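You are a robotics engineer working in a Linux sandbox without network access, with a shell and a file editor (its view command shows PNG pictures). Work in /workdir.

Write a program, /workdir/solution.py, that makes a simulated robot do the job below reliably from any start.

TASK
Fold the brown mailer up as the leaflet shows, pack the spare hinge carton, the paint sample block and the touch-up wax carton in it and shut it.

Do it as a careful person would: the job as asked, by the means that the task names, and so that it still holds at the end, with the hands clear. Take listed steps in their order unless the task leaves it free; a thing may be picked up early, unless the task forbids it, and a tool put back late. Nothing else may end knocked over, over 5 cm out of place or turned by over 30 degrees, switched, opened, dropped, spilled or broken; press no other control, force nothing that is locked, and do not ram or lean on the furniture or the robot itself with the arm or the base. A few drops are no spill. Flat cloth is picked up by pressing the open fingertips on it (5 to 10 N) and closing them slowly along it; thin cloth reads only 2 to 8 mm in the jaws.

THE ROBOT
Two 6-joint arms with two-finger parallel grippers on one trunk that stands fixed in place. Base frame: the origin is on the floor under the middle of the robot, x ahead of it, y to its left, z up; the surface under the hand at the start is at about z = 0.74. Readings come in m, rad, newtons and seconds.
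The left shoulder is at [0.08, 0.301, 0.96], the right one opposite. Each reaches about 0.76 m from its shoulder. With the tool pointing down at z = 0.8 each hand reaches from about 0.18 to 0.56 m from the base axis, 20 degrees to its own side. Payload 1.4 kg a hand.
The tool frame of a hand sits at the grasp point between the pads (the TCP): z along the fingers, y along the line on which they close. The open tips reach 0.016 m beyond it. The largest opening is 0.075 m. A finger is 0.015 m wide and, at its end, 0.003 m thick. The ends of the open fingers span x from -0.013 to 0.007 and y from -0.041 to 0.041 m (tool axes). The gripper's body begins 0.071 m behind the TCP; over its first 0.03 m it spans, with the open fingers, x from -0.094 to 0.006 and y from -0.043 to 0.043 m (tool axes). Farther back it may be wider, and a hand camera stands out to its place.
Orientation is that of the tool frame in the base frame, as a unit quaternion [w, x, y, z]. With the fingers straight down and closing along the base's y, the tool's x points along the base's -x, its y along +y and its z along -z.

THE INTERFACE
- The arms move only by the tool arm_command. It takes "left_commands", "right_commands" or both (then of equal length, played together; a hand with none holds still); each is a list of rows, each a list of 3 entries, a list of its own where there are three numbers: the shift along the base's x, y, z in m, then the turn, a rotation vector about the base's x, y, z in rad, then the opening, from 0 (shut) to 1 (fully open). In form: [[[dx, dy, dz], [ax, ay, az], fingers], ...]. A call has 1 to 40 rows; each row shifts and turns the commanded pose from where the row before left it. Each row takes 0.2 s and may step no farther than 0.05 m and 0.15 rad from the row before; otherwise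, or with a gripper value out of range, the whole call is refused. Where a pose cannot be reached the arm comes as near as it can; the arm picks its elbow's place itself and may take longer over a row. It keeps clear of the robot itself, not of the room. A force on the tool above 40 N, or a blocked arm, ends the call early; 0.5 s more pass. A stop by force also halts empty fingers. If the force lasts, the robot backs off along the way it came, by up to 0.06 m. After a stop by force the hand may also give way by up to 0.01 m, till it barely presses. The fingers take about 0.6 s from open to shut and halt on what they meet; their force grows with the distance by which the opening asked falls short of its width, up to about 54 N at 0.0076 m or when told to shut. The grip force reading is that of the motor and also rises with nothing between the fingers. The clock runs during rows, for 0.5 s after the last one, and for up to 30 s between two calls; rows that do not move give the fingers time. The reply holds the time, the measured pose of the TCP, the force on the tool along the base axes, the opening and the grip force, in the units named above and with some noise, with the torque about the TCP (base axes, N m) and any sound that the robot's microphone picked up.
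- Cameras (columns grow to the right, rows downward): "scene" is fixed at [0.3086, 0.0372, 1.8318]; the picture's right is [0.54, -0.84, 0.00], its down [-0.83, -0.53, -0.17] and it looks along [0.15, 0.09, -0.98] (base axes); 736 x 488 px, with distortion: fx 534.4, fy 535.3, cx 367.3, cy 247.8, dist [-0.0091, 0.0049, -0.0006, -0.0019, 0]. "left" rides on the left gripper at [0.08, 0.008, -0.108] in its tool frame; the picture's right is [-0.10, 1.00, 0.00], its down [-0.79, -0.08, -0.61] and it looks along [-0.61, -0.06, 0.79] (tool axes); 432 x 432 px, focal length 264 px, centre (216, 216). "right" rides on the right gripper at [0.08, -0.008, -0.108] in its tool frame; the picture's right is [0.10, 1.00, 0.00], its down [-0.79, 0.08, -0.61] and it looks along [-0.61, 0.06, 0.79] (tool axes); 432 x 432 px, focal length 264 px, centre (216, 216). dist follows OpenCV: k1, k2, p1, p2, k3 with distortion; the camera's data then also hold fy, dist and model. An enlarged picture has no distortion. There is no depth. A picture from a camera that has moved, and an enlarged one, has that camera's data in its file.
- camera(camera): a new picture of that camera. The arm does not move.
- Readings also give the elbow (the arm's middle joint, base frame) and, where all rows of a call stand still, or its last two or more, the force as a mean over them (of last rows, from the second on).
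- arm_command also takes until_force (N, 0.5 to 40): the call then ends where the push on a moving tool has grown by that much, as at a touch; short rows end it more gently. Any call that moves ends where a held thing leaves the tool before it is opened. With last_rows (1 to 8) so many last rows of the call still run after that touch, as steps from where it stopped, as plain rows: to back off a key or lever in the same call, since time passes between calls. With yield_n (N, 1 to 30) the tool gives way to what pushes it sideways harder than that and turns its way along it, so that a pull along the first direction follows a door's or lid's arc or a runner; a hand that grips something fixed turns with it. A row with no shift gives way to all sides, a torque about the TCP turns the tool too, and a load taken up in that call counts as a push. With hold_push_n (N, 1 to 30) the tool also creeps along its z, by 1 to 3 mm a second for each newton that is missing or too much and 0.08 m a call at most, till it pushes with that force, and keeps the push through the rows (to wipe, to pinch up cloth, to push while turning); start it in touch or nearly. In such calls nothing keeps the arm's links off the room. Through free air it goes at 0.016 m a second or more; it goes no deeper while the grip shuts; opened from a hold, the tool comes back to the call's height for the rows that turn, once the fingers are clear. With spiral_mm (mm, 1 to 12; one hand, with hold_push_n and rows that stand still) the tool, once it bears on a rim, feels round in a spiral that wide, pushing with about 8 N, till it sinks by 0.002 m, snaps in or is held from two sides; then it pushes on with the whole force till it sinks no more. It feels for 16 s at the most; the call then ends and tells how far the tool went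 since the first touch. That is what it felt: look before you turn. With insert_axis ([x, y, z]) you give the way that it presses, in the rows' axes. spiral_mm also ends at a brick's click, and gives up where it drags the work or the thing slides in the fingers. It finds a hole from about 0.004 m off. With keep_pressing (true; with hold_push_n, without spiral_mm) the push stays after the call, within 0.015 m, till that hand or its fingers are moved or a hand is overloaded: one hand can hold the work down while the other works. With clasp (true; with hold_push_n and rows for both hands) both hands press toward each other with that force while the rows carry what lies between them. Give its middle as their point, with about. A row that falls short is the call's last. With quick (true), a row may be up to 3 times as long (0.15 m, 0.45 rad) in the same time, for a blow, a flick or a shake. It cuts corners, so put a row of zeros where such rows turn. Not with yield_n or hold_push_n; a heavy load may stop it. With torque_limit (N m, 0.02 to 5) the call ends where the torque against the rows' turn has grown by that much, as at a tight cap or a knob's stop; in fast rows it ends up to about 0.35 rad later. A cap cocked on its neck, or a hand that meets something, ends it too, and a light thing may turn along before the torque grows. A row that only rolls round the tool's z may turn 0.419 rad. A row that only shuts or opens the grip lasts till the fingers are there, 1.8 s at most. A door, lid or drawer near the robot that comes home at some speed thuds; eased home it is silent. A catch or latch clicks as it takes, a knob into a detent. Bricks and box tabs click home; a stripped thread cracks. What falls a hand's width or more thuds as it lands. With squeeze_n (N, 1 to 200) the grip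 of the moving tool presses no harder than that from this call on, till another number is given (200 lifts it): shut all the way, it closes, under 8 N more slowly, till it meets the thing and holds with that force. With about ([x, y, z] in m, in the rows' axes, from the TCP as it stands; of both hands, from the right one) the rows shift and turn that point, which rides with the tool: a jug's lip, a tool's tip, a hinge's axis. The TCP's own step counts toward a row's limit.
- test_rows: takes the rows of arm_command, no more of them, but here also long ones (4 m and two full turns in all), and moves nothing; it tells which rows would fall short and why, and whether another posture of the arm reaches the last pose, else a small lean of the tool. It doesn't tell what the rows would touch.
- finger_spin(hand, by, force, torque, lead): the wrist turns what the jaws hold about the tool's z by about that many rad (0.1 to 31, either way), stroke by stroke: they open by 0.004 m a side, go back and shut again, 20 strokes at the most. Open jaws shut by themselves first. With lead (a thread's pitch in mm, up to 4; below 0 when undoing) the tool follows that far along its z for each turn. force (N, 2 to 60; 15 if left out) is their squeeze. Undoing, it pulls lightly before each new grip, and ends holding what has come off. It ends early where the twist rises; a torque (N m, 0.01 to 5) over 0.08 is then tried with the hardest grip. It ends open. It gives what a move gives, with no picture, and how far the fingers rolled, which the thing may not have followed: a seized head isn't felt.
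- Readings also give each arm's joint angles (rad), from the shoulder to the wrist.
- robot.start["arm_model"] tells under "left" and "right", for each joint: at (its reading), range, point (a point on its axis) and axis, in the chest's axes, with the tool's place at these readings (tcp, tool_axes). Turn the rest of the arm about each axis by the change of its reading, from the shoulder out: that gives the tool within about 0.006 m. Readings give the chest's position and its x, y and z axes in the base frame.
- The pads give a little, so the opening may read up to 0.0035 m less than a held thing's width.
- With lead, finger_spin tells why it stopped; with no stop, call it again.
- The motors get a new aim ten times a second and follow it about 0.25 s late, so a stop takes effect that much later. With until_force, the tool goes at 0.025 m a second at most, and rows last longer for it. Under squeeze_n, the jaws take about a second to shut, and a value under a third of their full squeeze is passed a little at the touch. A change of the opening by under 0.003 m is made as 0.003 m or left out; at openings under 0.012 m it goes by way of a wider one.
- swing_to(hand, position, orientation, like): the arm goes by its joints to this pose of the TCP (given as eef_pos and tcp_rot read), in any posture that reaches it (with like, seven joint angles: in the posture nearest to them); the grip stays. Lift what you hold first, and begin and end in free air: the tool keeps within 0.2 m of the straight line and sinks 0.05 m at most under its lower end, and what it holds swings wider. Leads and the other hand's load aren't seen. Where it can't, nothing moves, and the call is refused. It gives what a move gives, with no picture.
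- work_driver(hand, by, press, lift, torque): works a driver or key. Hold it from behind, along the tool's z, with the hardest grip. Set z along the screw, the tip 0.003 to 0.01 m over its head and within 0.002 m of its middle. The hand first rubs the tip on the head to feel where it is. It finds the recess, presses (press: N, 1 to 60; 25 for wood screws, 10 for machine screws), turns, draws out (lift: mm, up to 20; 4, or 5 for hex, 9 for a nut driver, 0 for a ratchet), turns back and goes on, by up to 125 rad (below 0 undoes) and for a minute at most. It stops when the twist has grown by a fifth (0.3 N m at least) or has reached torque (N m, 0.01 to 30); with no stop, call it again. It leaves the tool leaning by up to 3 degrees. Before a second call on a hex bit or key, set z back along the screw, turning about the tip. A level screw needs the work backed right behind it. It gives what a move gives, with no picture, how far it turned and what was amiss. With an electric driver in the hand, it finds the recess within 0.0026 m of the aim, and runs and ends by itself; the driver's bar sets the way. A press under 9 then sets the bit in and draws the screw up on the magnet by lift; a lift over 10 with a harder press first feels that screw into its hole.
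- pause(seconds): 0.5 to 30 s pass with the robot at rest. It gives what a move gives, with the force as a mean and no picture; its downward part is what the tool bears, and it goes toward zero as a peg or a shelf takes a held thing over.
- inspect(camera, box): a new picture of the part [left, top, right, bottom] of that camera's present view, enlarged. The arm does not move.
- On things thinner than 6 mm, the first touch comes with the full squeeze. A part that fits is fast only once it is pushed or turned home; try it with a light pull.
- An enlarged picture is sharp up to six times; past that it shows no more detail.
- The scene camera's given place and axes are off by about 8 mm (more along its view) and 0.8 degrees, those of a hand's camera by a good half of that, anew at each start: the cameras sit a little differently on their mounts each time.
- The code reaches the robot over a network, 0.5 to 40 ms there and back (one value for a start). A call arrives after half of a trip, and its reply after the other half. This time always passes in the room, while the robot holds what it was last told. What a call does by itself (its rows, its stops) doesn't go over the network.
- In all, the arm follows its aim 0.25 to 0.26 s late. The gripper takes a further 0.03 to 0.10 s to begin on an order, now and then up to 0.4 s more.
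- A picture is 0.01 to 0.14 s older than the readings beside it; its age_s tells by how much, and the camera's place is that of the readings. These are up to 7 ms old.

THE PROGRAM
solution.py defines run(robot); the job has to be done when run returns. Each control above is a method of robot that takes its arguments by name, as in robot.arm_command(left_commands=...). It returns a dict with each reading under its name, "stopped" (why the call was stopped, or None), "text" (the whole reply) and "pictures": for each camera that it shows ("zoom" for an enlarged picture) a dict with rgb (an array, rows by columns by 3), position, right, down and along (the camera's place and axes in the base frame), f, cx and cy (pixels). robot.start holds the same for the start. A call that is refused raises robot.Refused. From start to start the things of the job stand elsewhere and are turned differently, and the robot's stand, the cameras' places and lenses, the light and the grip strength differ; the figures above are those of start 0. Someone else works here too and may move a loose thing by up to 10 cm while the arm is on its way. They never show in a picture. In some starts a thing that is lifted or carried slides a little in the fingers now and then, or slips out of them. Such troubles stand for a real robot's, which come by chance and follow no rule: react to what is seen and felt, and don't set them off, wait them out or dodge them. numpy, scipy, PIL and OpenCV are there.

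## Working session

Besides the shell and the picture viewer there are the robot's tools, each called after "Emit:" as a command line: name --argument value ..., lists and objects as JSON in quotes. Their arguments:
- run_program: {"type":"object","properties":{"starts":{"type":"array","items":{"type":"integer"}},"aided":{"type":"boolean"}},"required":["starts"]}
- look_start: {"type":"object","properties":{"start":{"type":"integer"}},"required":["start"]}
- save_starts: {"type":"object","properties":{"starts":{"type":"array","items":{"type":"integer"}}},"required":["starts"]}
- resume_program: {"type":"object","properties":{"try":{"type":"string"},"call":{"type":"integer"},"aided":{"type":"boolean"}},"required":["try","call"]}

Start 0 reads:
time: 0.0
left_eef_pos: [0.3036, 0.3215, 1.0113]
left_tcp_rot: [0.004, 0.007, 1.0, 0.007]
left_wrist_force: [0.1, 0.5, 0.9]
left_wrist_torque: [-0.02, 0.02, 0.01]
left_gripper_width: 0.075
left_grasp_force: 0.0
left_joint angles: [-0.065, 0.059, 0.0, 1.639, 1.435, 1.585, -0.079]
left_elbow: [0.095, 0.3019, 1.224]
right_eef_pos: [0.2704, -0.0014, 0.9519]
right_tcp_rot: [0.001, -0.009, 1.0, 0.004]
right_wrist_force: [0.4, 0.4, 1.1]
right_wrist_torque: [0.02, -0.06, 0.0]
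right_gripper_width: 0.075
right_grasp_force: 0.0
right_joint angles: [0.864, 0.468, 0.0, 1.356, 1.311, 1.567, 0.848]
right_elbow: [0.1502, -0.1941, 1.196]
chest position: [0.0001, 0.0001, 0.96]
chest axes: [[1.0, 0.0, 0.0], [0.0, 1.0, 0.0], [0.0, 0.0, 1.0]]
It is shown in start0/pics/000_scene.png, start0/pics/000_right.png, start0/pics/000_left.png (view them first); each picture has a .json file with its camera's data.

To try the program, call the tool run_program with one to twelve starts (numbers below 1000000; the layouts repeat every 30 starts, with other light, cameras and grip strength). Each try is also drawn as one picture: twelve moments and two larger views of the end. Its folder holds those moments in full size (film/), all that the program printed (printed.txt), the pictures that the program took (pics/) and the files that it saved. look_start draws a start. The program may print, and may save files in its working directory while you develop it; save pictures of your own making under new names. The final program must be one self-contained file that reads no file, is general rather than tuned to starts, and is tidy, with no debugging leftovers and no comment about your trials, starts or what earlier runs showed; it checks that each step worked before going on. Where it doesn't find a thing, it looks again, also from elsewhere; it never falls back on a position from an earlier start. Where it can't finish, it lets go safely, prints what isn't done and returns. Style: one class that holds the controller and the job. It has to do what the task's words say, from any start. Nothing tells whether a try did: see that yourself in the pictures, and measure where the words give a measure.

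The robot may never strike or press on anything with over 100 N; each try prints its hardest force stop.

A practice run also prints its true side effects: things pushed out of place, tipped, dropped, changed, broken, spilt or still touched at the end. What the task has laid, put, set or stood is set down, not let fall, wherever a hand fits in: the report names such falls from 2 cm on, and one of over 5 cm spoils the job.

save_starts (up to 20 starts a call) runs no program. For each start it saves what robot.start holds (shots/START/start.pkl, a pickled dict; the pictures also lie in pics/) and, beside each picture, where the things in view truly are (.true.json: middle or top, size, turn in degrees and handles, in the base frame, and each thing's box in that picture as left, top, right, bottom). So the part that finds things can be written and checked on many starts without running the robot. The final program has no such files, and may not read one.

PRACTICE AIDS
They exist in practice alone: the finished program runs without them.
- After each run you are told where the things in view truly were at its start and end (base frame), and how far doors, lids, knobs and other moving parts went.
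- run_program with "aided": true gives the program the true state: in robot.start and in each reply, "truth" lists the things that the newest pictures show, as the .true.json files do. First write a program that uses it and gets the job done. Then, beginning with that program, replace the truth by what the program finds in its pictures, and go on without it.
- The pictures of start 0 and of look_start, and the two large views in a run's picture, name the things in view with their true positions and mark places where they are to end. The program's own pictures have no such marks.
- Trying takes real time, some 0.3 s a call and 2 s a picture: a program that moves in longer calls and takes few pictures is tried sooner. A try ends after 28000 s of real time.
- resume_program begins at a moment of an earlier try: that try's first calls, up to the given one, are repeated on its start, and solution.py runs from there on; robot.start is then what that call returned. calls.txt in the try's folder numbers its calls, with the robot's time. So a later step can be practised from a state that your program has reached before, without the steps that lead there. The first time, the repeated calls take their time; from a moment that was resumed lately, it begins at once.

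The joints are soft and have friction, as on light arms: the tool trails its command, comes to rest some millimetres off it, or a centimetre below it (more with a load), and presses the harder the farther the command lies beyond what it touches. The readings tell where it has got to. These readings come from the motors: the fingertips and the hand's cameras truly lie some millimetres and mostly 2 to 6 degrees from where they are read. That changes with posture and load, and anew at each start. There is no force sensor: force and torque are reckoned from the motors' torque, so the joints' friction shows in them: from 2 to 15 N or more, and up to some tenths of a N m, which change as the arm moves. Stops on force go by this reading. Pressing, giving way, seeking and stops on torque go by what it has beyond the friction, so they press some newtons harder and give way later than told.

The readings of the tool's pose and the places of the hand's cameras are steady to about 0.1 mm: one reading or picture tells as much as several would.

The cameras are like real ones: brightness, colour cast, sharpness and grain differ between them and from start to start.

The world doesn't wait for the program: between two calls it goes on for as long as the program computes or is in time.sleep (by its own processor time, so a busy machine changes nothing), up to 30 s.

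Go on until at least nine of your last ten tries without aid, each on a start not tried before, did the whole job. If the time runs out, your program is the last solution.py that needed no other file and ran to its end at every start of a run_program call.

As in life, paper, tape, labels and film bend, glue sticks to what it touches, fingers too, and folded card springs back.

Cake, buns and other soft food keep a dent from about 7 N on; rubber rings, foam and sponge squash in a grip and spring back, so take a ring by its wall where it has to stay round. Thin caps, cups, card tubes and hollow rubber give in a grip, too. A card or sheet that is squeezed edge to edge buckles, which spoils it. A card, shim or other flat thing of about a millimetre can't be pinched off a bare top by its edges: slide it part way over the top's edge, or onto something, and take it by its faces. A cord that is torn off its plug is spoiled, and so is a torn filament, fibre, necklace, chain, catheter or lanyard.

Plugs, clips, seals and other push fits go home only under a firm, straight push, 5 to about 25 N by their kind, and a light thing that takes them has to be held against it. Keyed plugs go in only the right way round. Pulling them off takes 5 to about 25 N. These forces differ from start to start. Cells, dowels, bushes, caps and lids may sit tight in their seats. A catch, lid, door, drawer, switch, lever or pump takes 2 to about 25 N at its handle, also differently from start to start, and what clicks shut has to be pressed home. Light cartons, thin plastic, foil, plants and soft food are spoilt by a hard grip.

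```bash
cd /workdir; ls -laR . | head -50; cat start0/pics/*.json; nproc; free -g; python3 -V; python3 -c "import cv2, scipy, numpy; print(cv2.__version__, scipy.__version__, numpy.__version__)"
```

```text
.:
total 16
drwxr-xr-x  4 agent agent 4096 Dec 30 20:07 .
drwxr-xr-x 22 root  root  4096 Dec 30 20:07 ..
drwxr-xr-x  2 agent agent 4096 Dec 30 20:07 pics
drwxr-xr-x  3 agent agent 4096 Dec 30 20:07 start0

./pics:
total 8
drwxr-xr-x 2 agent agent 4096 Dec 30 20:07 .
drwxr-xr-x 4 agent agent 4096 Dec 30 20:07 ..

./start0:
total 12
drwxr-xr-x 3 agent agent 4096 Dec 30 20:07 .
drwxr-xr-x 4 agent agent 4096 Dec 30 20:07 ..
drwxr-xr-x 2 agent agent 4096 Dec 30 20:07 pics

./start0/pics:
total 1064
drwxr-xr-x 2 agent agent   4096 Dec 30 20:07 .
drwxr-xr-x 3 agent agent   4096 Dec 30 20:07 ..
-rw-r--r-- 1 agent agent    197 Jan  1  1970 000_left.json
-rw-r--r-- 1 agent agent 276909 Jan  1  1970 000_left.png
-rw-r--r-- 1 agent agent    198 Jan  1  1970 000_right.json
-rw-r--r-- 1 agent agent 301505 Jan  1  1970 000_right.png
-rw-r--r-- 1 agent agent    276 Jan  1  1970 000_scene.json
-rw-r--r-- 1 agent agent 483913 Jan  1  1970 000_scene.png
{"position": [0.2231, 0.3292, 1.119], "right": [0.1091, 0.9939, 0.0156], "down": [0.7814, -0.0954, 0.6167], "along": [0.6145, -0.0551, -0.787], "f": 263.7, "cx": 216.0, "cy": 216.0, "age_s": 0.086}{"position": [0.1902, -0.0097, 1.0597], "right": [-0.116, 0.9932, 0.0073], "down": [0.7847, 0.0872, 0.6136], "along": [0.6088, 0.0769, -0.7895], "f": 263.7, "cx": 216.0, "cy": 216.0, "age_s": 0.077}{"position": [0.3086, 0.0372, 1.8318], "right": [0.5354, -0.8446, 0.0], "down": [-0.832, -0.5274, -0.1723], "along": [0.1455, 0.0923, -0.985], "f": 534.4, "cx": 367.3, "cy": 247.8, "fy": 535.3, "dist": [-0.0091, 0.0049, -0.0006, -0.0019, 0], "model":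 "radial", "age_s": 0.083}2
               total        used        free      shared  buff/cache   available
Mem:               3           0           3           0           0           3
Swap:              0           0           0
Python 3.13.15
4.12.0 1.16.1 2.3.5
```

View /workdir/start0/pics/000_scene.png

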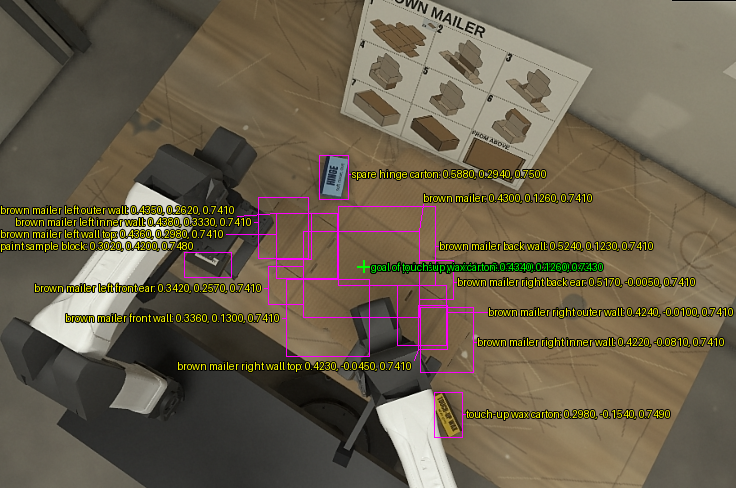

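View /workdir/start0/pics/000_right.png

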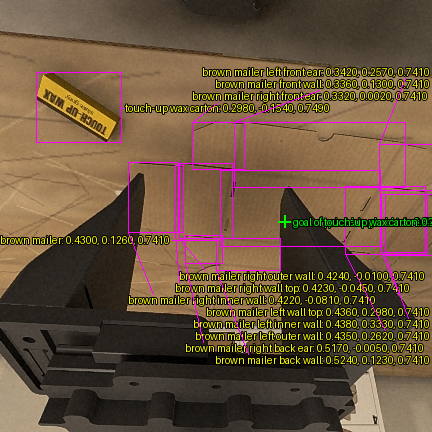

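View /workdir/start0/pics/000_left.png

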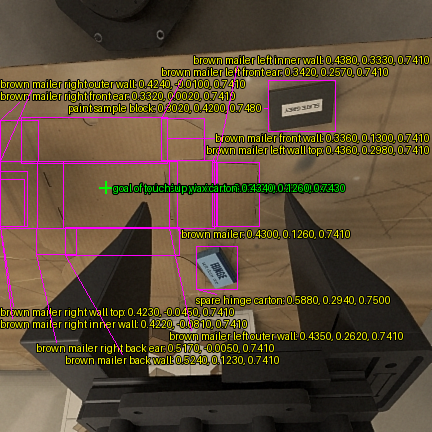

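Emit:
save_starts --starts '[0,1,2,3,4,5,6,7,8,9,10,11,12,13,14,15,16,17,18,19]'

```text
shots/0: start.pkl, pics/000_scene.true.json, pics/000_right.true.json, pics/000_left.true.json
shots/1: start.pkl, pics/000_scene.true.json, pics/000_right.true.json, pics/000_left.true.json
shots/2: start.pkl, pics/000_scene.true.json, pics/000_right.true.json, pics/000_left.true.json
shots/3: start.pkl, pics/000_scene.true.json, pics/000_right.true.json, pics/000_left.true.json
shots/4: start.pkl, pics/000_scene.true.json, pics/000_right.true.json, pics/000_left.true.json
shots/5: start.pkl, pics/000_scene.true.json, pics/000_right.true.json, pics/000_left.true.json
shots/6: start.pkl, pics/000_scene.true.json, pics/000_right.true.json, pics/000_left.true.json
shots/7: start.pkl, pics/000_scene.true.json, pics/000_right.true.json, pics/000_left.true.json
shots/8: start.pkl, pics/000_scene.true.json, pics/000_right.true.json, pics/000_left.true.json
shots/9: start.pkl, pics/000_scene.true.json, pics/000_right.true.json, pics/000_left.true.json
shots/10: start.pkl, pics/000_scene.true.json, pics/000_right.true.json, pics/000_left.true.json
shots/11: start.pkl, pics/000_scene.true.json, pics/000_right.true.json, pics/000_left.true.json
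shots/12: start.pkl, pics/000_scene.true.json, pics/000_right.true.json, pics/000_left.true.json
shots/13: start.pkl, pics/000_scene.true.json, pics/000_right.true.json, pics/000_left.true.json
shots/14: start.pkl, pics/000_scene.true.json, pics/000_right.true.json, pics/000_left.true.json
shots/15: start.pkl, pics/000_scene.true.json, pics/000_right.true.json, pics/000_left.true.json
shots/16: start.pkl, pics/000_scene.true.json, pics/000_right.true.json, pics/000_left.true.json
shots/17: start.pkl, pics/000_scene.true.json, pics/000_right.true.json, pics/000_left.true.json
shots/18: start.pkl, pics/000_scene.true.json, pics/000_right.true.json, pics/000_left.true.json
shots/19: start.pkl, pics/000_scene.true.json, pics/000_right.true.json, pics/000_left.true.json
```

```bash
cd /workdir; ls -R shots | head -40; cat shots/0/pics/*scene*.true.json
```

```text
shots:
0
1
10
11
12
13
14
15
16
17
18
19
2
3
4
5
6
7
8
9

shots/0:
pics
start.pkl

shots/0/pics:
000_left.json
000_left.png
000_left.true.json
000_right.json
000_right.png
000_right.true.json
000_scene.json
000_scene.png
000_scene.true.json

shots/1:
pics
start.pkl
{"time_s": 0.0, "things": [{"name": "brown mailer", "centre": [0.43, 0.126, 0.741], "size": [0.206, 0.123, 0.003], "yaw": -92.0, "tilt": 0, "foot_top_z": [0.74, 0.743], "box": [303, 231, 419, 317]}, {"name": "spare hinge carton", "centre": [0.588, 0.294, 0.75], "size": [0.085, 0.048, 0.02], "yaw": 22.0, "tilt": 0, "foot_top_z": [0.74, 0.76], "box": [319, 155, 348, 199]}, {"name": "brown mailer inside", "top": [0.434, 0.126, 0.743], "size": [0.162, 0.096], "yaw": -92.0}, {"name": "paint sample block", "centre": [0.302, 0.42, 0.748], "size": [0.08, 0.05, 0.016], "yaw": -84.0, "tilt": 0, "foot_top_z": [0.74, 0.756], "box": [184, 252, 231, 277]}, {"name": "touch-up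 wax carton", "centre": [0.298, -0.154, 0.749], "size": [0.08, 0.03, 0.018], "yaw": -122.0, "tilt": 0, "foot_top_z": [0.74, 0.758], "box": [434, 392, 462, 437]}, {"name": "brown mailer right front ear", "centre": [0.332, 0.002, 0.741], "handles": [[0.335, -0.02, 0.741]], "moves": "turns", "axis": [-1.0, 0.04, 0.0], "pivot": [0.331, 0.03, 0.741], "now": -0.0, "shut_open": [90.0, 0.0]}, {"name": "brown mailer front wall", "centre": [0.336, 0.13, 0.741], "moves": "turns", "axis": [0.04, 1.0, 0.0], "pivot": [0.368, 0.129, 0.741], "now": 0.0, "shut_open": [90.0, 0.0], "box": [286, 279, 369, 356]}, {"name": "brown mailer right outer wall", "centre": [0.424, -0.01, 0.741], "moves": "turns", "axis": [-1.0, 0.04, 0.0], "pivot": [0.426, 0.023, 0.741], "now": 0.0, "shut_open": [90.0, 0.0], "box": [397, 285, 446, 345]}, {"name": "brown mailer right wall top", "centre": [0.423, -0.045, 0.741], "moves": "turns", "axis": [-1.0, 0.04, 0.0], "pivot": [0.423, -0.042, 0.741], "now": 0.0, "shut_open": [90.0, 0.0], "box": [418, 305, 447, 349]}, {"name": "brown mailer right inner wall", "centre": [0.422, -0.081, 0.741], "handles": [[0.421, -0.105, 0.741]], "moves": "turns", "axis": [-1.0, 0.04, 0.0], "pivot": [0.423, -0.049, 0.741], "now": 0.0, "shut_open": [90.0, 0.0], "box": [420, 307, 473, 372]}, {"name": "brown mailer left front ear", "centre": [0.342, 0.257, 0.741], "handles": [[0.347, 0.279, 0.741]], "moves": "turns", "axis": [1.0, -0.04, 0.0], "pivot": [0.339, 0.23, 0.741], "now": -0.0, "shut_open": [90.0, 0.0], "box": [268, 266, 303, 304]}, {"name": "brown mailer left wall top", "centre": [0.436, 0.298, 0.741], "moves": "turns", "axis": [1.0, -0.04, 0.0], "pivot": [0.436, 0.294, 0.741], "now": 0.0, "shut_open": [90.0, 0.0], "box": [276, 213, 311, 259]}, {"name": "brown mailer left inner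 wall", "centre": [0.438, 0.333, 0.741], "handles": [[0.439, 0.357, 0.741]], "moves": "turns", "axis": [1.0, -0.04, 0.0], "pivot": [0.436, 0.301, 0.741], "now": 0.0, "shut_open": [90.0, 0.0], "box": [258, 197, 308, 258]}, {"name": "brown mailer left outer wall", "centre": [0.435, 0.262, 0.741], "moves": "turns", "axis": [1.0, -0.04, 0.0], "pivot": [0.434, 0.229, 0.741], "now": 0.0, "shut_open": [90.0, 0.0], "box": [276, 213, 337, 278]}, {"name": "brown mailer right back ear", "centre": [0.517, -0.005, 0.741], "handles": [[0.513, -0.026, 0.741]], "moves": "turns", "axis": [-1.0, 0.04, 0.0], "pivot": [0.521, 0.023, 0.741], "now": 0.0, "shut_open": [90.0, 0.0], "box": [419, 260, 453, 299]}, {"name": "brown mailer back wall", "centre": [0.524, 0.123, 0.741], "moves": "turns", "axis": [-0.04, -1.0, 0.0], "pivot": [0.491, 0.124, 0.741], "now": -0.0, "shut_open": [90.0, 0.0], "box": [338, 206, 435, 285]}]}
```

```bash
cd /workdir; python3 -c "
import pickle,numpy as np
d=pickle.load(open('shots/0/start.pkl','rb'))
for k,v in d.items():
    if k=='pictures':
        for c,p in v.items(): print(c,{a:(b.shape if hasattr(b,'shape') and b.ndim==3 else b) for a,b in p.items()})
    else: print(k,v)
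"
python3 -c "
from PIL import Image
im=Image.open('/workdir/shots/0/pics/000_scene.png'); im=im.resize((1472,976),Image.LANCZOS); im.save('/tmp/a.png')
"
```

```text
stopped None
text time: 0.0
left_eef_pos: [0.3036, 0.3215, 1.0113]
left_tcp_rot: [0.004, 0.007, 1.0, 0.007]
left_wrist_force: [0.1, 0.5, 0.9]
left_wrist_torque: [-0.02, 0.02, 0.01]
left_gripper_width: 0.075
left_grasp_force: 0.0
left_joint angles: [-0.065, 0.059, 0.0, 1.639, 1.435, 1.585, -0.079]
left_elbow: [0.095, 0.3019, 1.224]
right_eef_pos: [0.2704, -0.0014, 0.9519]
right_tcp_rot: [0.001, -0.009, 1.0, 0.004]
right_wrist_force: [0.4, 0.4, 1.1]
right_wrist_torque: [0.02, -0.06, 0.0]
right_gripper_width: 0.075
right_grasp_force: 0.0
right_joint angles: [0.864, 0.468, 0.0, 1.356, 1.311, 1.567, 0.848]
right_elbow: [0.1502, -0.1941, 1.196]
chest position: [0.0001, 0.0001, 0.96]
chest axes: [[1.0, 0.0, 0.0], [0.0, 1.0, 0.0], [0.0, 0.0, 1.0]]
time 0.0
left_eef_pos [0.3036, 0.3215, 1.0113]
left_tcp_rot [0.004, 0.007, 1.0, 0.007]
left_wrist_force [0.1, 0.5, 0.9]
left_wrist_torque [-0.02, 0.02, 0.01]
left_gripper_width 0.075
left_grasp_force 0.0
left_joint angles [-0.065, 0.059, 0.0, 1.639, 1.435, 1.585, -0.079]
left_elbow [0.095, 0.3019, 1.224]
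right_eef_pos [0.2704, -0.0014, 0.9519]
right_tcp_rot [0.001, -0.009, 1.0, 0.004]
right_wrist_force [0.4, 0.4, 1.1]
right_wrist_torque [0.02, -0.06, 0.0]
right_gripper_width 0.075
right_grasp_force 0.0
right_joint angles [0.864, 0.468, 0.0, 1.356, 1.311, 1.567, 0.848]
right_elbow [0.1502, -0.1941, 1.196]
chest position [0.0001, 0.0001, 0.96]
chest axes [[1.0, 0.0, 0.0], [0.0, 1.0, 0.0], [0.0, 0.0, 1.0]]
scene {'position': array([0.3086, 0.0372, 1.8318]), 'right': array([ 0.5354, -0.8446,  0.    ]), 'down': array([-0.832 , -0.5274, -0.1723]), 'along': array([ 0.1455,  0.0923, -0.985 ]), 'f': 534.4, 'cx': 367.3, 'cy': 247.8, 'fy': 535.3, 'dist': array([-0.0091,  0.0049, -0.0006, -0.0019,  0.    ]), 'model': 'radial', 'age_s': 0.083, 'rgb': (488, 736, 3)}
right {'position': array([ 0.1902, -0.0097,  1.0597]), 'right': array([-0.116 ,  0.9932,  0.0073]), 'down': array([0.7847, 0.0872, 0.6136]), 'along': array([ 0.6088,  0.0769, -0.7895]), 'f': 263.7, 'cx': 216.0, 'cy': 216.0, 'age_s': 0.077, 'rgb': (432, 432, 3)}
left {'position': array([0.2231, 0.3292, 1.119 ]), 'right': array([0.1091, 0.9939, 0.0156]), 'down': array([ 0.7814, -0.0954,  0.6167]), 'along': array([ 0.6145, -0.0551, -0.787 ]), 'f': 263.7, 'cx': 216.0, 'cy': 216.0, 'age_s': 0.086, 'rgb': (432, 432, 3)}
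arm_model {'left': {'at': [-0.06423, 0.05882, 0.0, 1.63921, 1.43466, 1.58424, -0.07767], 'range': [[-2.58309, 3.01942], [-1.53589, 2.05949], [0.0, 0.0], [0.03491, 3.05433], [-1.53589, 1.53589], [0.03491, 3.10669], [-2.05949, 2.05949]], 'point': [[0.06, 0.3, -0.0409], [0.08, 0.3013, 0.0], [0.08, 0.3013, 0.0], [0.0954, 0.3023, 0.2635], [0.3455, 0.3183, 0.292], [0.3856, 0.3209, 0.2184], [0.3465, 0.3189, 0.1827]], 'axis': [[0.0, 0.0, -1.0], [-0.0642, 0.9979, 0.0], [0.0, 0.0, 0.0], [-0.0642, 0.9979, 0.0], [-0.0642, 0.9979, 0.0], [0.9979, 0.0642, 0.009], [-0.0082, -0.014, 0.9999]], 'slides': [False, False, False, False, False, False, False], 'tcp': [0.3036, 0.3213, 0.0514], 'tool_axes': [[-0.9999, 0.0135, -0.008], [0.0134, 0.9998, 0.0141], [0.0082, 0.014, -0.9999]]}, 'right': {'at': [0.86481, 0.46775, 0.0, 1.35647, 1.31127, 1.56783, 0.84806], 'range': [[-2.58309, 3.01942], [-1.53589, 2.05949], [0.0, 0.0], [0.03491, 3.05433], [-1.53589, 1.53589], [0.03491, 3.10669], [-2.05949, 2.05949]], 'point': [[0.06, -0.3, -0.0409], [0.073, -0.2848, 0.0], [0.073, -0.2848, 0.0], [0.1502, -0.1942, 0.2356], [0.3138, -0.0022, 0.2323], [0.3398, 0.0281, 0.1585], [0.3142, -0.0017, 0.123]], 'axis': [[0.0, 0.0, 1.0], [-0.761, 0.6488, 0.0], [0.0, 0.0, 0.0], [-0.761, 0.6488, 0.0], [-0.761, 0.6488, 0.0], [-0.6488, -0.761, -0.0061], [0.0017, 0.0066, -1.0]], 'slides': [False, False, False, False, False, False, False], 'tcp': [0.2704, -0.0016, -0.0081], 'tool_axes': [[-0.9999, -0.0167, -0.0018], [-0.0168, 0.9998, 0.0066], [0.0017, 0.0066, -1.0]]}}
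```

View /tmp/a.png

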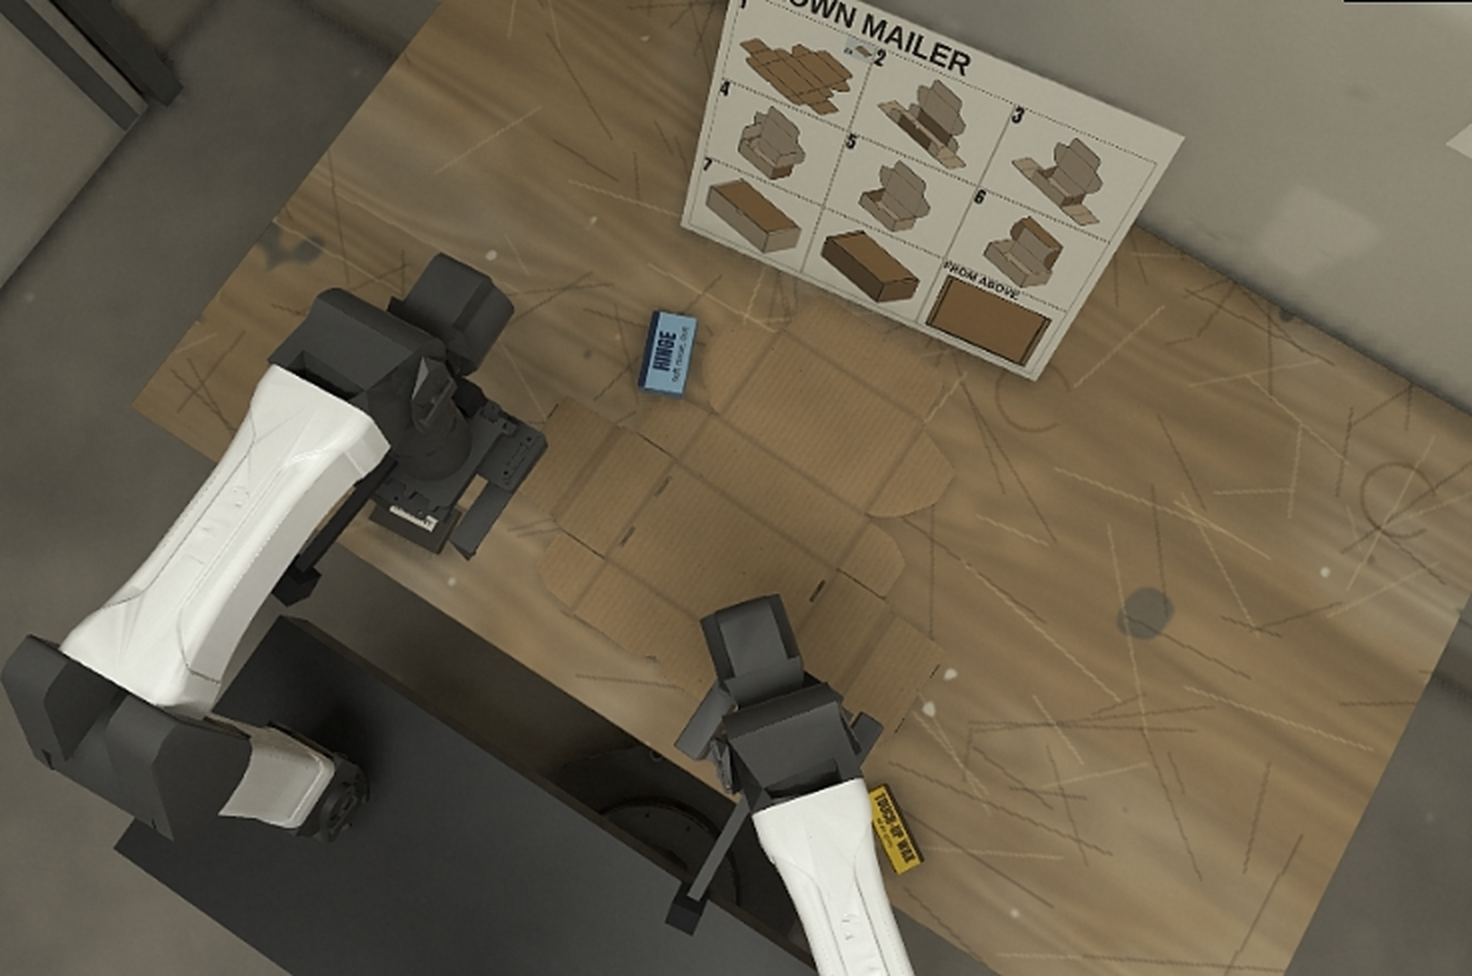

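Emit:
save_starts --starts '[20,21,22,23,24,25,26,27,28,29]'

```text
shots/20: start.pkl, pics/000_scene.true.json, pics/000_right.true.json, pics/000_left.true.json
shots/21: start.pkl, pics/000_scene.true.json, pics/000_right.true.json, pics/000_left.true.json
shots/22: start.pkl, pics/000_scene.true.json, pics/000_right.true.json, pics/000_left.true.json
shots/23: start.pkl, pics/000_scene.true.json, pics/000_right.true.json, pics/000_left.true.json
shots/24: start.pkl, pics/000_scene.true.json, pics/000_right.true.json, pics/000_left.true.json
shots/25: start.pkl, pics/000_scene.true.json, pics/000_right.true.json, pics/000_left.true.json
shots/26: start.pkl, pics/000_scene.true.json, pics/000_right.true.json, pics/000_left.true.json
shots/27: start.pkl, pics/000_scene.true.json, pics/000_right.true.json, pics/000_left.true.json
shots/28: start.pkl, pics/000_scene.true.json, pics/000_right.true.json, pics/000_left.true.json
shots/29: start.pkl, pics/000_scene.true.json, pics/000_right.true.json, pics/000_left.true.json
```

```bash
cd /workdir; python3 -c "
from PIL import Image
for k in range(0,30,12):
    W=Image.new('RGB',(736*3*2//3,488*4*2//3))
    for i in range(12):
        if k+i>=30: break
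        im=Image.open(f'shots/{k+i}/pics/000_scene.png').resize((490,325),Image.LANCZOS)
        W.paste(im,((i%3)*490,(i//3)*325))
    W.save(f'/tmp/m{k}.png')
import json,pickle
for s in range(30):
    T={}
    for c in ['scene','left','right']:
        for t in json.load(open(f'shots/{s}/pics/000_{c}.true.json'))['things']: T[t['name']]=t
    d=pickle.load(open(f'shots/{s}/start.pkl','rb'))
    print(s,' | '.join(f\"{n.split()[-2][:5]} {t.get('centre')} {t.get('size')} {t.get('yaw')}\" for n,t in T.items() if 'size' in t and 'inside' not in n), d['pictures']['scene']['position'])
"
```

```text
0 brown [0.43, 0.126, 0.741] [0.206, 0.123, 0.003] -92.0 | hinge [0.588, 0.294, 0.75] [0.085, 0.048, 0.02] 22.0 | sampl [0.302, 0.42, 0.748] [0.08, 0.05, 0.016] -84.0 | wax [0.298, -0.154, 0.749] [0.08, 0.03, 0.018] -122.0 [0.3086 0.0372 1.8318]
1 brown [0.417, 0.004, 0.741] [0.206, 0.123, 0.003] -174.0 | hinge [0.493, 0.23, 0.75] [0.085, 0.048, 0.02] 79.0 | sampl [0.459, 0.442, 0.748] [0.08, 0.05, 0.016] -178.0 | wax [0.458, -0.389, 0.749] [0.08, 0.03, 0.018] -147.0 [0.2685 0.0872 1.8113]
2 brown [0.397, 0.041, 0.741] [0.206, 0.123, 0.003] -126.0 | hinge [0.518, 0.366, 0.75] [0.085, 0.048, 0.02] -70.0 | sampl [0.325, 0.368, 0.748] [0.08, 0.05, 0.016] 69.0 | wax [0.354, -0.421, 0.749] [0.08, 0.03, 0.018] 112.0 [0.036  0.1804 2.1703]
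3 brown [0.428, -0.028, 0.741] [0.206, 0.123, 0.003] -24.0 | hinge [0.576, 0.367, 0.75] [0.085, 0.048, 0.02] 3.0 | sampl [0.341, 0.324, 0.748] [0.08, 0.05, 0.016] -26.0 | wax [0.352, -0.255, 0.749] [0.08, 0.03, 0.018] -93.0 [-0.0778  0.0856  2.1041]
4 brown [0.491, 0.058, 0.741] [0.206, 0.123, 0.003] -170.0 | hinge [0.385, 0.325, 0.75] [0.085, 0.048, 0.02] -156.0 | sampl [0.643, 0.283, 0.748] [0.08, 0.05, 0.016] 97.0 | wax [0.383, -0.293, 0.749] [0.08, 0.03, 0.018] -115.0 [0.2639 0.1243 1.8179]
5 brown [0.478, 0.059, 0.741] [0.206, 0.123, 0.003] -143.0 | hinge [0.595, 0.427, 0.75] [0.085, 0.048, 0.02] -115.0 | sampl [0.421, 0.439, 0.748] [0.08, 0.05, 0.016] -76.0 | wax [0.393, -0.182, 0.749] [0.08, 0.03, 0.018] -56.0 [ 0.3744 -0.1887  1.7625]
6 brown [0.362, 0.178, 0.741] [0.206, 0.123, 0.003] -152.0 | hinge [0.443, 0.49, 0.75] [0.085, 0.048, 0.02] -149.0 | sampl [0.328, 0.389, 0.748] [0.08, 0.05, 0.016] -4.0 | wax [0.524, -0.229, 0.749] [0.08, 0.03, 0.018] 92.0 [0.2312 0.0895 1.7792]
7 brown [0.407, -0.081, 0.741] [0.206, 0.123, 0.003] 144.0 | hinge [0.469, 0.294, 0.75] [0.085, 0.048, 0.02] 81.0 | sampl [0.297, 0.293, 0.748] [0.08, 0.05, 0.016] 91.0 | wax [0.405, -0.455, 0.749] [0.08, 0.03, 0.018] -51.0 [ 0.2882 -0.2056  1.8223]
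8 brown [0.385, 0.059, 0.741] [0.206, 0.123, 0.003] -68.0 | hinge [0.565, 0.406, 0.75] [0.085, 0.048, 0.02] -94.0 | sampl [0.316, 0.417, 0.748] [0.08, 0.05, 0.016] -14.0 | wax [0.31, -0.405, 0.749] [0.08, 0.03, 0.018] 121.0 [ 0.0897 -0.0384  1.8304]
9 brown [0.385, 0.07, 0.741] [0.206, 0.123, 0.003] -84.0 | hinge [0.523, 0.486, 0.75] [0.085, 0.048, 0.02] -99.0 | sampl [0.467, 0.355, 0.748] [0.08, 0.05, 0.016] -151.0 | wax [0.415, -0.246, 0.749] [0.08, 0.03, 0.018] -19.0 [0.3535 0.4645 1.7588]
10 brown [0.474, -0.067, 0.741] [0.206, 0.123, 0.003] 48.0 | hinge [0.442, 0.368, 0.75] [0.085, 0.048, 0.02] 16.0 | sampl [0.332, 0.293, 0.748] [0.08, 0.05, 0.016] -112.0 | wax [0.333, -0.43, 0.749] [0.08, 0.03, 0.018] 69.0 [0.1731 0.1209 1.8329]
11 brown [0.336, -0.181, 0.741] [0.206, 0.123, 0.003] -28.0 | hinge [0.509, 0.265, 0.75] [0.085, 0.048, 0.02] -149.0 | sampl [0.324, 0.186, 0.748] [0.08, 0.05, 0.016] -30.0 | wax [0.433, -0.402, 0.749] [0.08, 0.03, 0.018] -137.0 [ 0.1276 -0.1247  1.7781]
12 brown [0.413, -0.112, 0.741] [0.206, 0.123, 0.003] 86.0 | hinge [0.498, 0.259, 0.75] [0.085, 0.048, 0.02] 44.0 | sampl [0.342, 0.338, 0.748] [0.08, 0.05, 0.016] -49.0 | wax [0.313, -0.421, 0.749] [0.08, 0.03, 0.018] 60.0 [ 0.2757 -0.6221  1.6851]
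13 brown [0.437, -0.04, 0.741] [0.206, 0.123, 0.003] 119.0 | hinge [0.34, 0.247, 0.75] [0.085, 0.048, 0.02] -110.0 | sampl [0.387, 0.448, 0.748] [0.08, 0.05, 0.016] 128.0 | wax [0.45, -0.312, 0.749] [0.08, 0.03, 0.018] 73.0 [0.2204 0.0479 1.819 ]
14 brown [0.484, 0.06, 0.741] [0.206, 0.123, 0.003] 41.0 | hinge [0.25, 0.332, 0.75] [0.085, 0.048, 0.02] -33.0 | sampl [0.314, 0.427, 0.748] [0.08, 0.05, 0.016] -17.0 | wax [0.425, -0.241, 0.749] [0.08, 0.03, 0.018] 65.0 [ 0.19   -0.2572  1.7616]
15 brown [0.461, 0.022, 0.741] [0.206, 0.123, 0.003] 139.0 | hinge [0.542, 0.225, 0.75] [0.085, 0.048, 0.02] -120.0 | sampl [0.346, 0.295, 0.748] [0.08, 0.05, 0.016] 95.0 | wax [0.344, -0.33, 0.749] [0.08, 0.03, 0.018] -18.0 [0.0589 0.3169 2.0797]
16 brown [0.429, -0.071, 0.741] [0.206, 0.123, 0.003] 0.0 | hinge [0.408, 0.501, 0.75] [0.085, 0.048, 0.02] -63.0 | sampl [0.252, 0.528, 0.748] [0.08, 0.05, 0.016] -93.0 | wax [0.399, -0.301, 0.749] [0.08, 0.03, 0.018] 15.0 [0.2332 0.3907 1.8187]
17 brown [0.549, -0.004, 0.741] [0.206, 0.123, 0.003] 72.0 | hinge [0.451, 0.402, 0.75] [0.085, 0.048, 0.02] -102.0 | sampl [0.58, 0.297, 0.748] [0.08, 0.05, 0.016] -12.0 | wax [0.481, -0.341, 0.749] [0.08, 0.03, 0.018] 101.0 [0.3769 0.1171 1.9198]
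18 brown [0.344, 0.107, 0.741] [0.206, 0.123, 0.003] -106.0 | hinge [0.386, 0.389, 0.75] [0.085, 0.048, 0.02] 146.0 | sampl [0.28, 0.402, 0.748] [0.08, 0.05, 0.016] 106.0 | wax [0.294, -0.227, 0.749] [0.08, 0.03, 0.018] 66.0 [0.1385 0.1967 1.8105]
19 brown [0.417, 0.03, 0.741] [0.206, 0.123, 0.003] -180.0 | hinge [0.28, 0.446, 0.75] [0.085, 0.048, 0.02] -152.0 | sampl [0.461, 0.246, 0.748] [0.08, 0.05, 0.016] 114.0 | wax [0.318, -0.354, 0.749] [0.08, 0.03, 0.018] -107.0 [0.0804 0.2697 1.8092]
20 brown [0.464, -0.071, 0.741] [0.206, 0.123, 0.003] -176.0 | hinge [0.432, 0.256, 0.75] [0.085, 0.048, 0.02] -89.0 | sampl [0.476, 0.442, 0.748] [0.08, 0.05, 0.016] -30.0 | wax [0.361, -0.44, 0.749] [0.08, 0.03, 0.018] -158.0 [0.3083 0.0661 1.902 ]
21 brown [0.491, -0.213, 0.741] [0.206, 0.123, 0.003] 14.0 | hinge [0.506, 0.259, 0.75] [0.085, 0.048, 0.02] -16.0 | sampl [0.623, 0.167, 0.748] [0.08, 0.05, 0.016] 157.0 | wax [0.491, -0.405, 0.749] [0.08, 0.03, 0.018] 15.0 [0.3022 0.1715 1.8157]
22 brown [0.382, -0.098, 0.741] [0.206, 0.123, 0.003] -137.0 | hinge [0.495, 0.198, 0.75] [0.085, 0.048, 0.02] -37.0 | sampl [0.326, 0.18, 0.748] [0.08, 0.05, 0.016] -84.0 | wax [0.396, -0.482, 0.749] [0.08, 0.03, 0.018] -120.0 [-0.0128 -0.211   2.0832]
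23 brown [0.458, 0.014, 0.741] [0.206, 0.123, 0.003] -130.0 | hinge [0.676, 0.288, 0.75] [0.085, 0.048, 0.02] 179.0 | sampl [0.42, 0.397, 0.748] [0.08, 0.05, 0.016] -123.0 | wax [0.382, -0.337, 0.749] [0.08, 0.03, 0.018] 119.0 [0.3339 0.0943 1.8414]
24 brown [0.389, -0.137, 0.741] [0.206, 0.123, 0.003] -168.0 | hinge [0.477, 0.121, 0.75] [0.085, 0.048, 0.02] -101.0 | sampl [0.228, 0.178, 0.748] [0.08, 0.05, 0.016] -112.0 | wax [0.264, -0.502, 0.749] [0.08, 0.03, 0.018] -165.0 [ 0.0024 -0.2245  1.7776]
25 brown [0.402, 0.055, 0.741] [0.206, 0.123, 0.003] -87.0 | hinge [0.614, 0.53, 0.75] [0.085, 0.048, 0.02] 166.0 | sampl [0.511, 0.341, 0.748] [0.08, 0.05, 0.016] -29.0 | wax [0.369, -0.301, 0.749] [0.08, 0.03, 0.018] 36.0 [0.2359 0.1408 1.9037]
26 brown [0.423, 0.04, 0.741] [0.206, 0.123, 0.003] 160.0 | hinge [0.319, 0.393, 0.75] [0.085, 0.048, 0.02] 172.0 | sampl [0.379, 0.258, 0.748] [0.08, 0.05, 0.016] 124.0 | wax [0.325, -0.328, 0.749] [0.08, 0.03, 0.018] 47.0 [ 0.2512 -0.2676  1.8023]
27 brown [0.438, 0.011, 0.741] [0.206, 0.123, 0.003] 87.0 | hinge [0.672, 0.308, 0.75] [0.085, 0.048, 0.02] -165.0 | sampl [0.399, 0.368, 0.748] [0.08, 0.05, 0.016] -21.0 | wax [0.483, -0.434, 0.749] [0.08, 0.03, 0.018] 111.0 [0.2447 0.244  1.7898]
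28 brown [0.447, 0.103, 0.741] [0.206, 0.123, 0.003] -41.0 | hinge [0.619, 0.4, 0.75] [0.085, 0.048, 0.02] 168.0 | sampl [0.396, 0.419, 0.748] [0.08, 0.05, 0.016] 107.0 | wax [0.484, -0.267, 0.749] [0.08, 0.03, 0.018] -20.0 [ 0.3785 -0.026   1.8053]
29 brown [0.489, 0.049, 0.741] [0.206, 0.123, 0.003] 147.0 | hinge [0.375, 0.373, 0.75] [0.085, 0.048, 0.02] -176.0 | sampl [0.377, 0.496, 0.748] [0.08, 0.05, 0.016] -75.0 | wax [0.481, -0.269, 0.749] [0.08, 0.03, 0.018] 42.0 [0.3305 0.2194 1.8377]
```

View /tmp/m0.png

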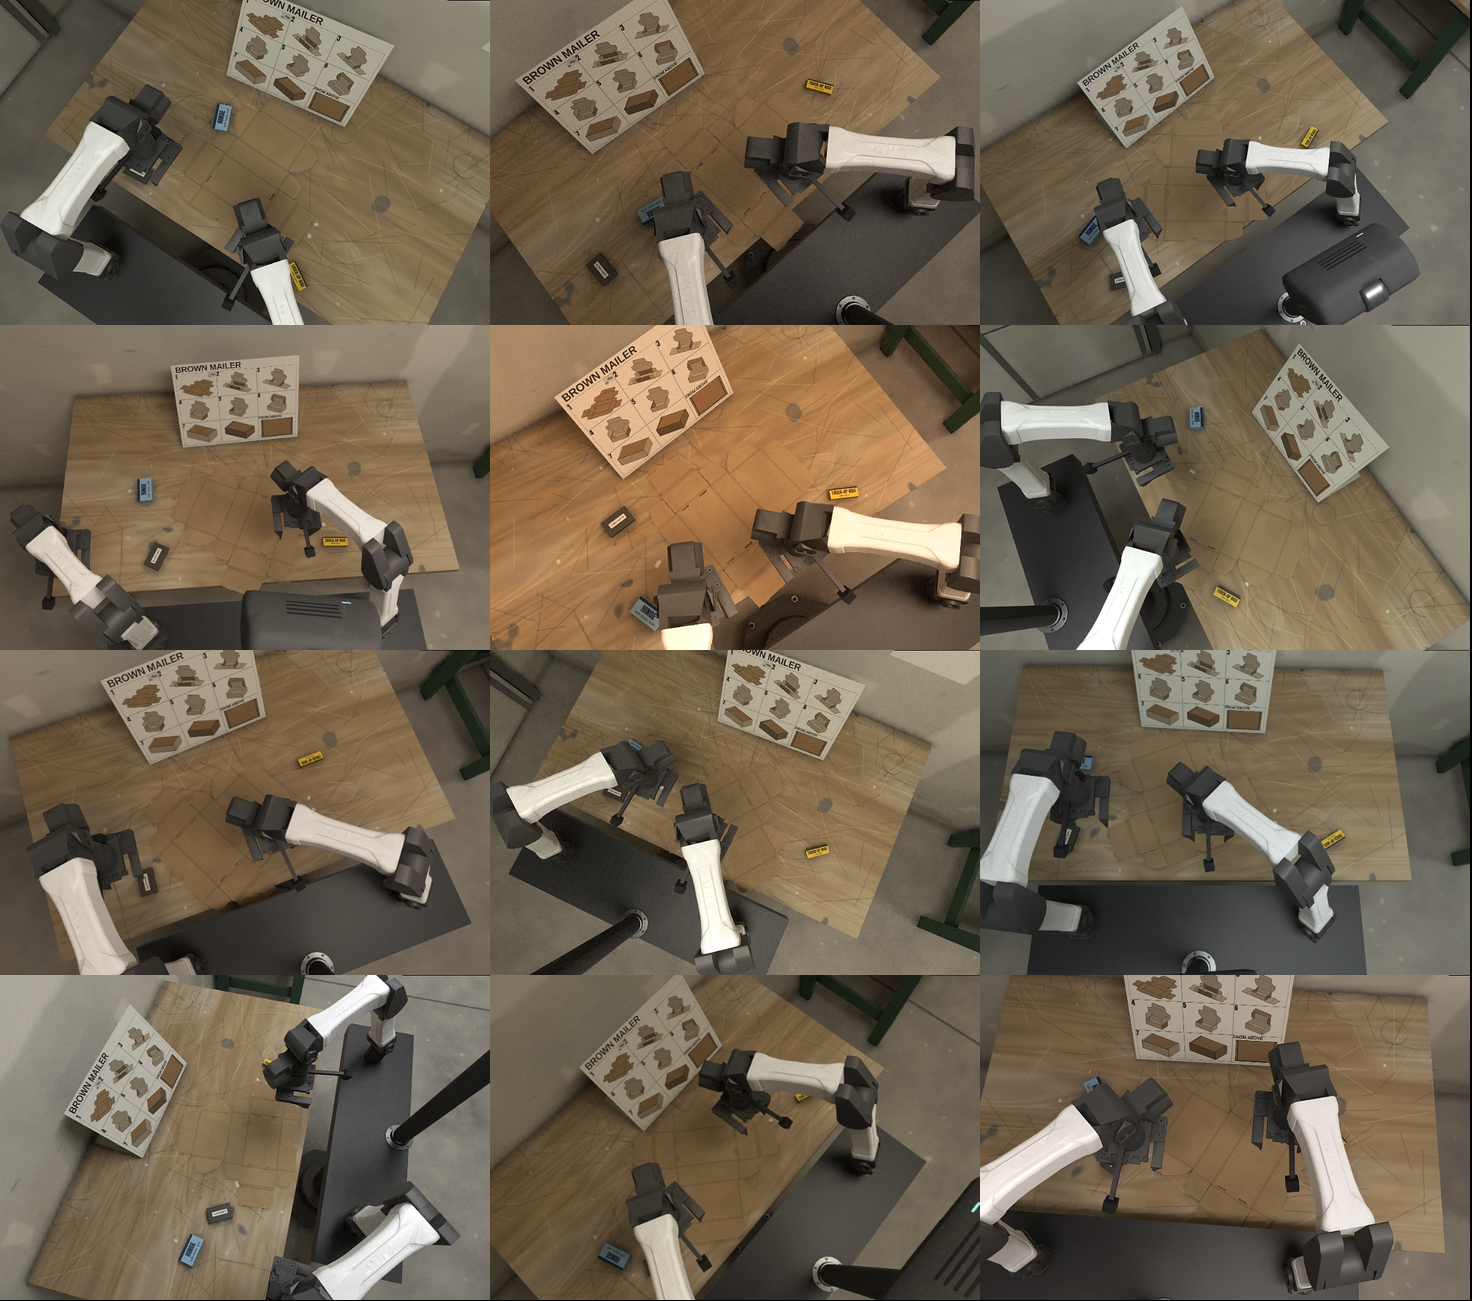

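View /tmp/m12.png

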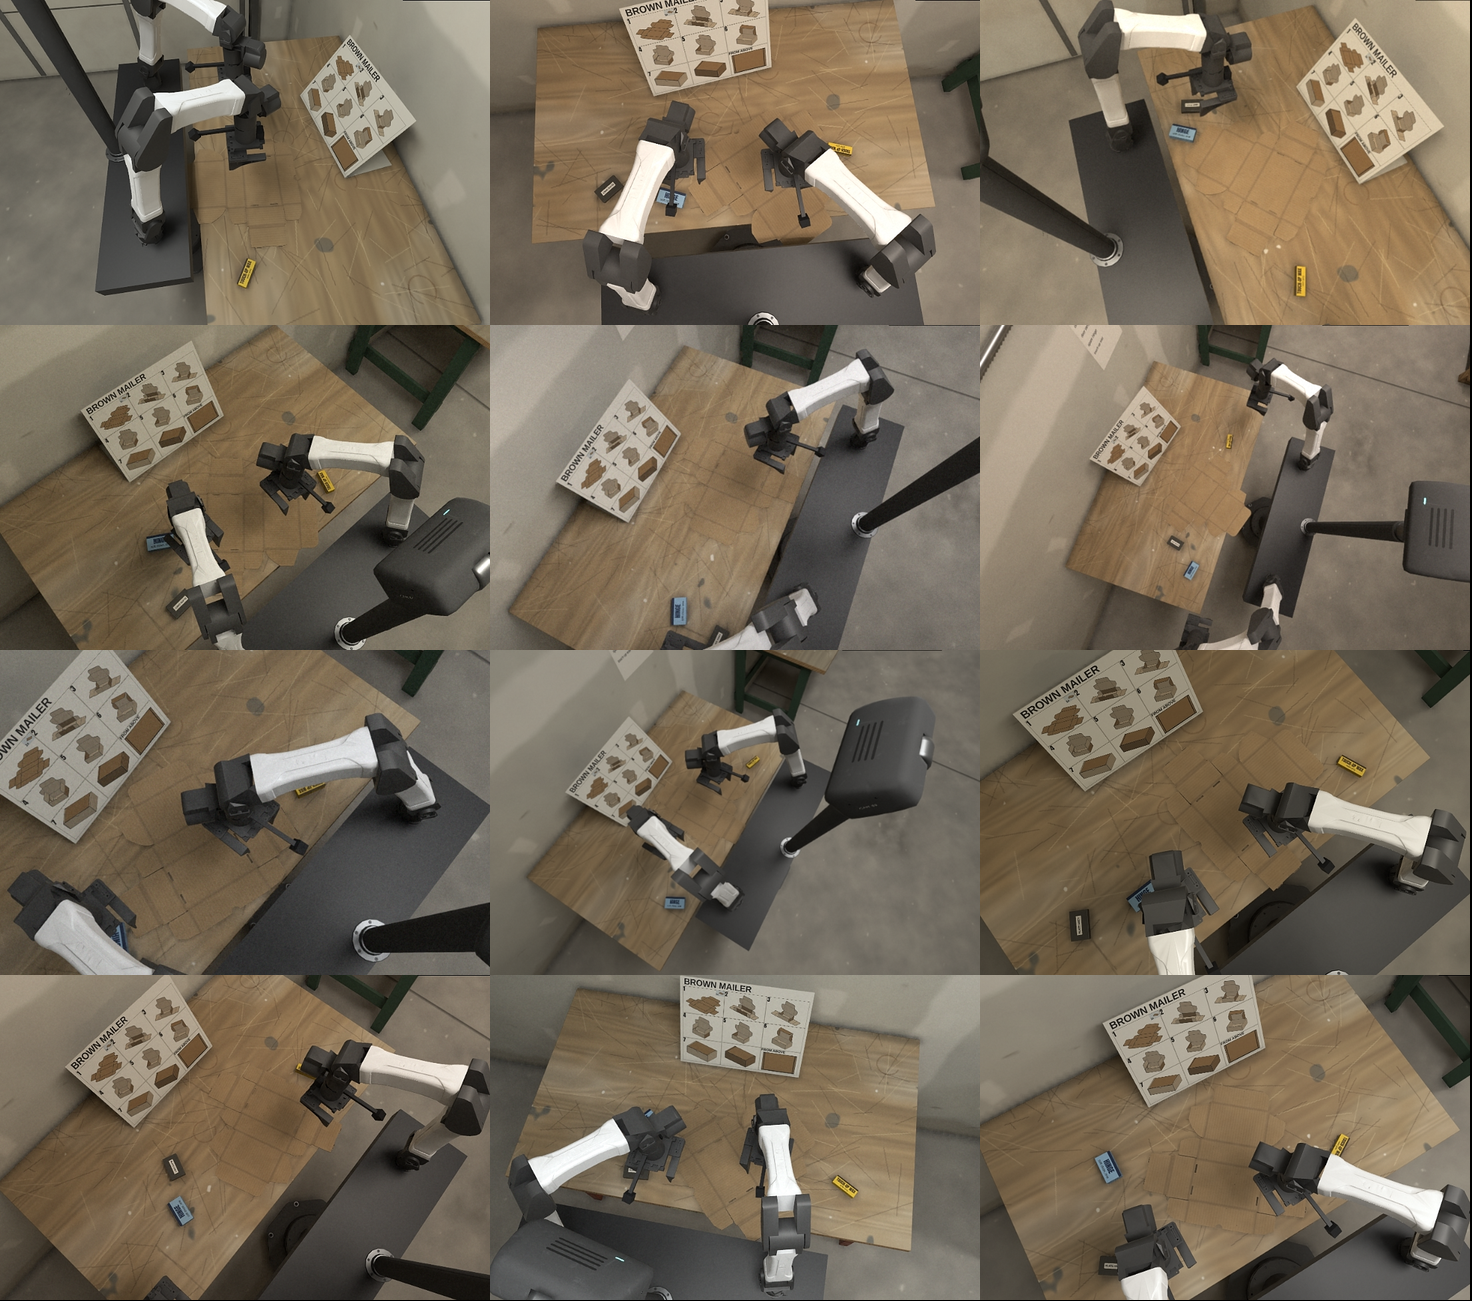

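```bash
cd /workdir; cat > solution.py <<'EOF'
import numpy as np, pickle
def run(robot):
    r=robot.start
    print(r.get('truth'))
    for side,s in (('left',1),('right',-1)):
        r=robot.swing_to(hand=side,position=[0.22,s*0.5,1.05],orientation=[0,0,1,0])
        print(r['text'])
    r=robot.camera(camera='scene')
    print(r['text'])
    print(r.get('truth'))
    for box in ([330,0,600,200],[345,0,445,75],[410,15,510,90],[490,45,590,120],[345,40,445,115],[400,60,500,135],[470,85,570,160],[335,75,435,150],[390,100,490,175],[450,120,550,195],[240,140,500,400]):
        r=robot.inspect(camera='scene',box=box)
        p=r['pictures']['zoom']; print(p['rgb'].shape,p['f'],p['cx'],p['cy'],p['along'],p['right'], r['time'] if 'time' in r else None)
EOF
```

```text
(no output)
```

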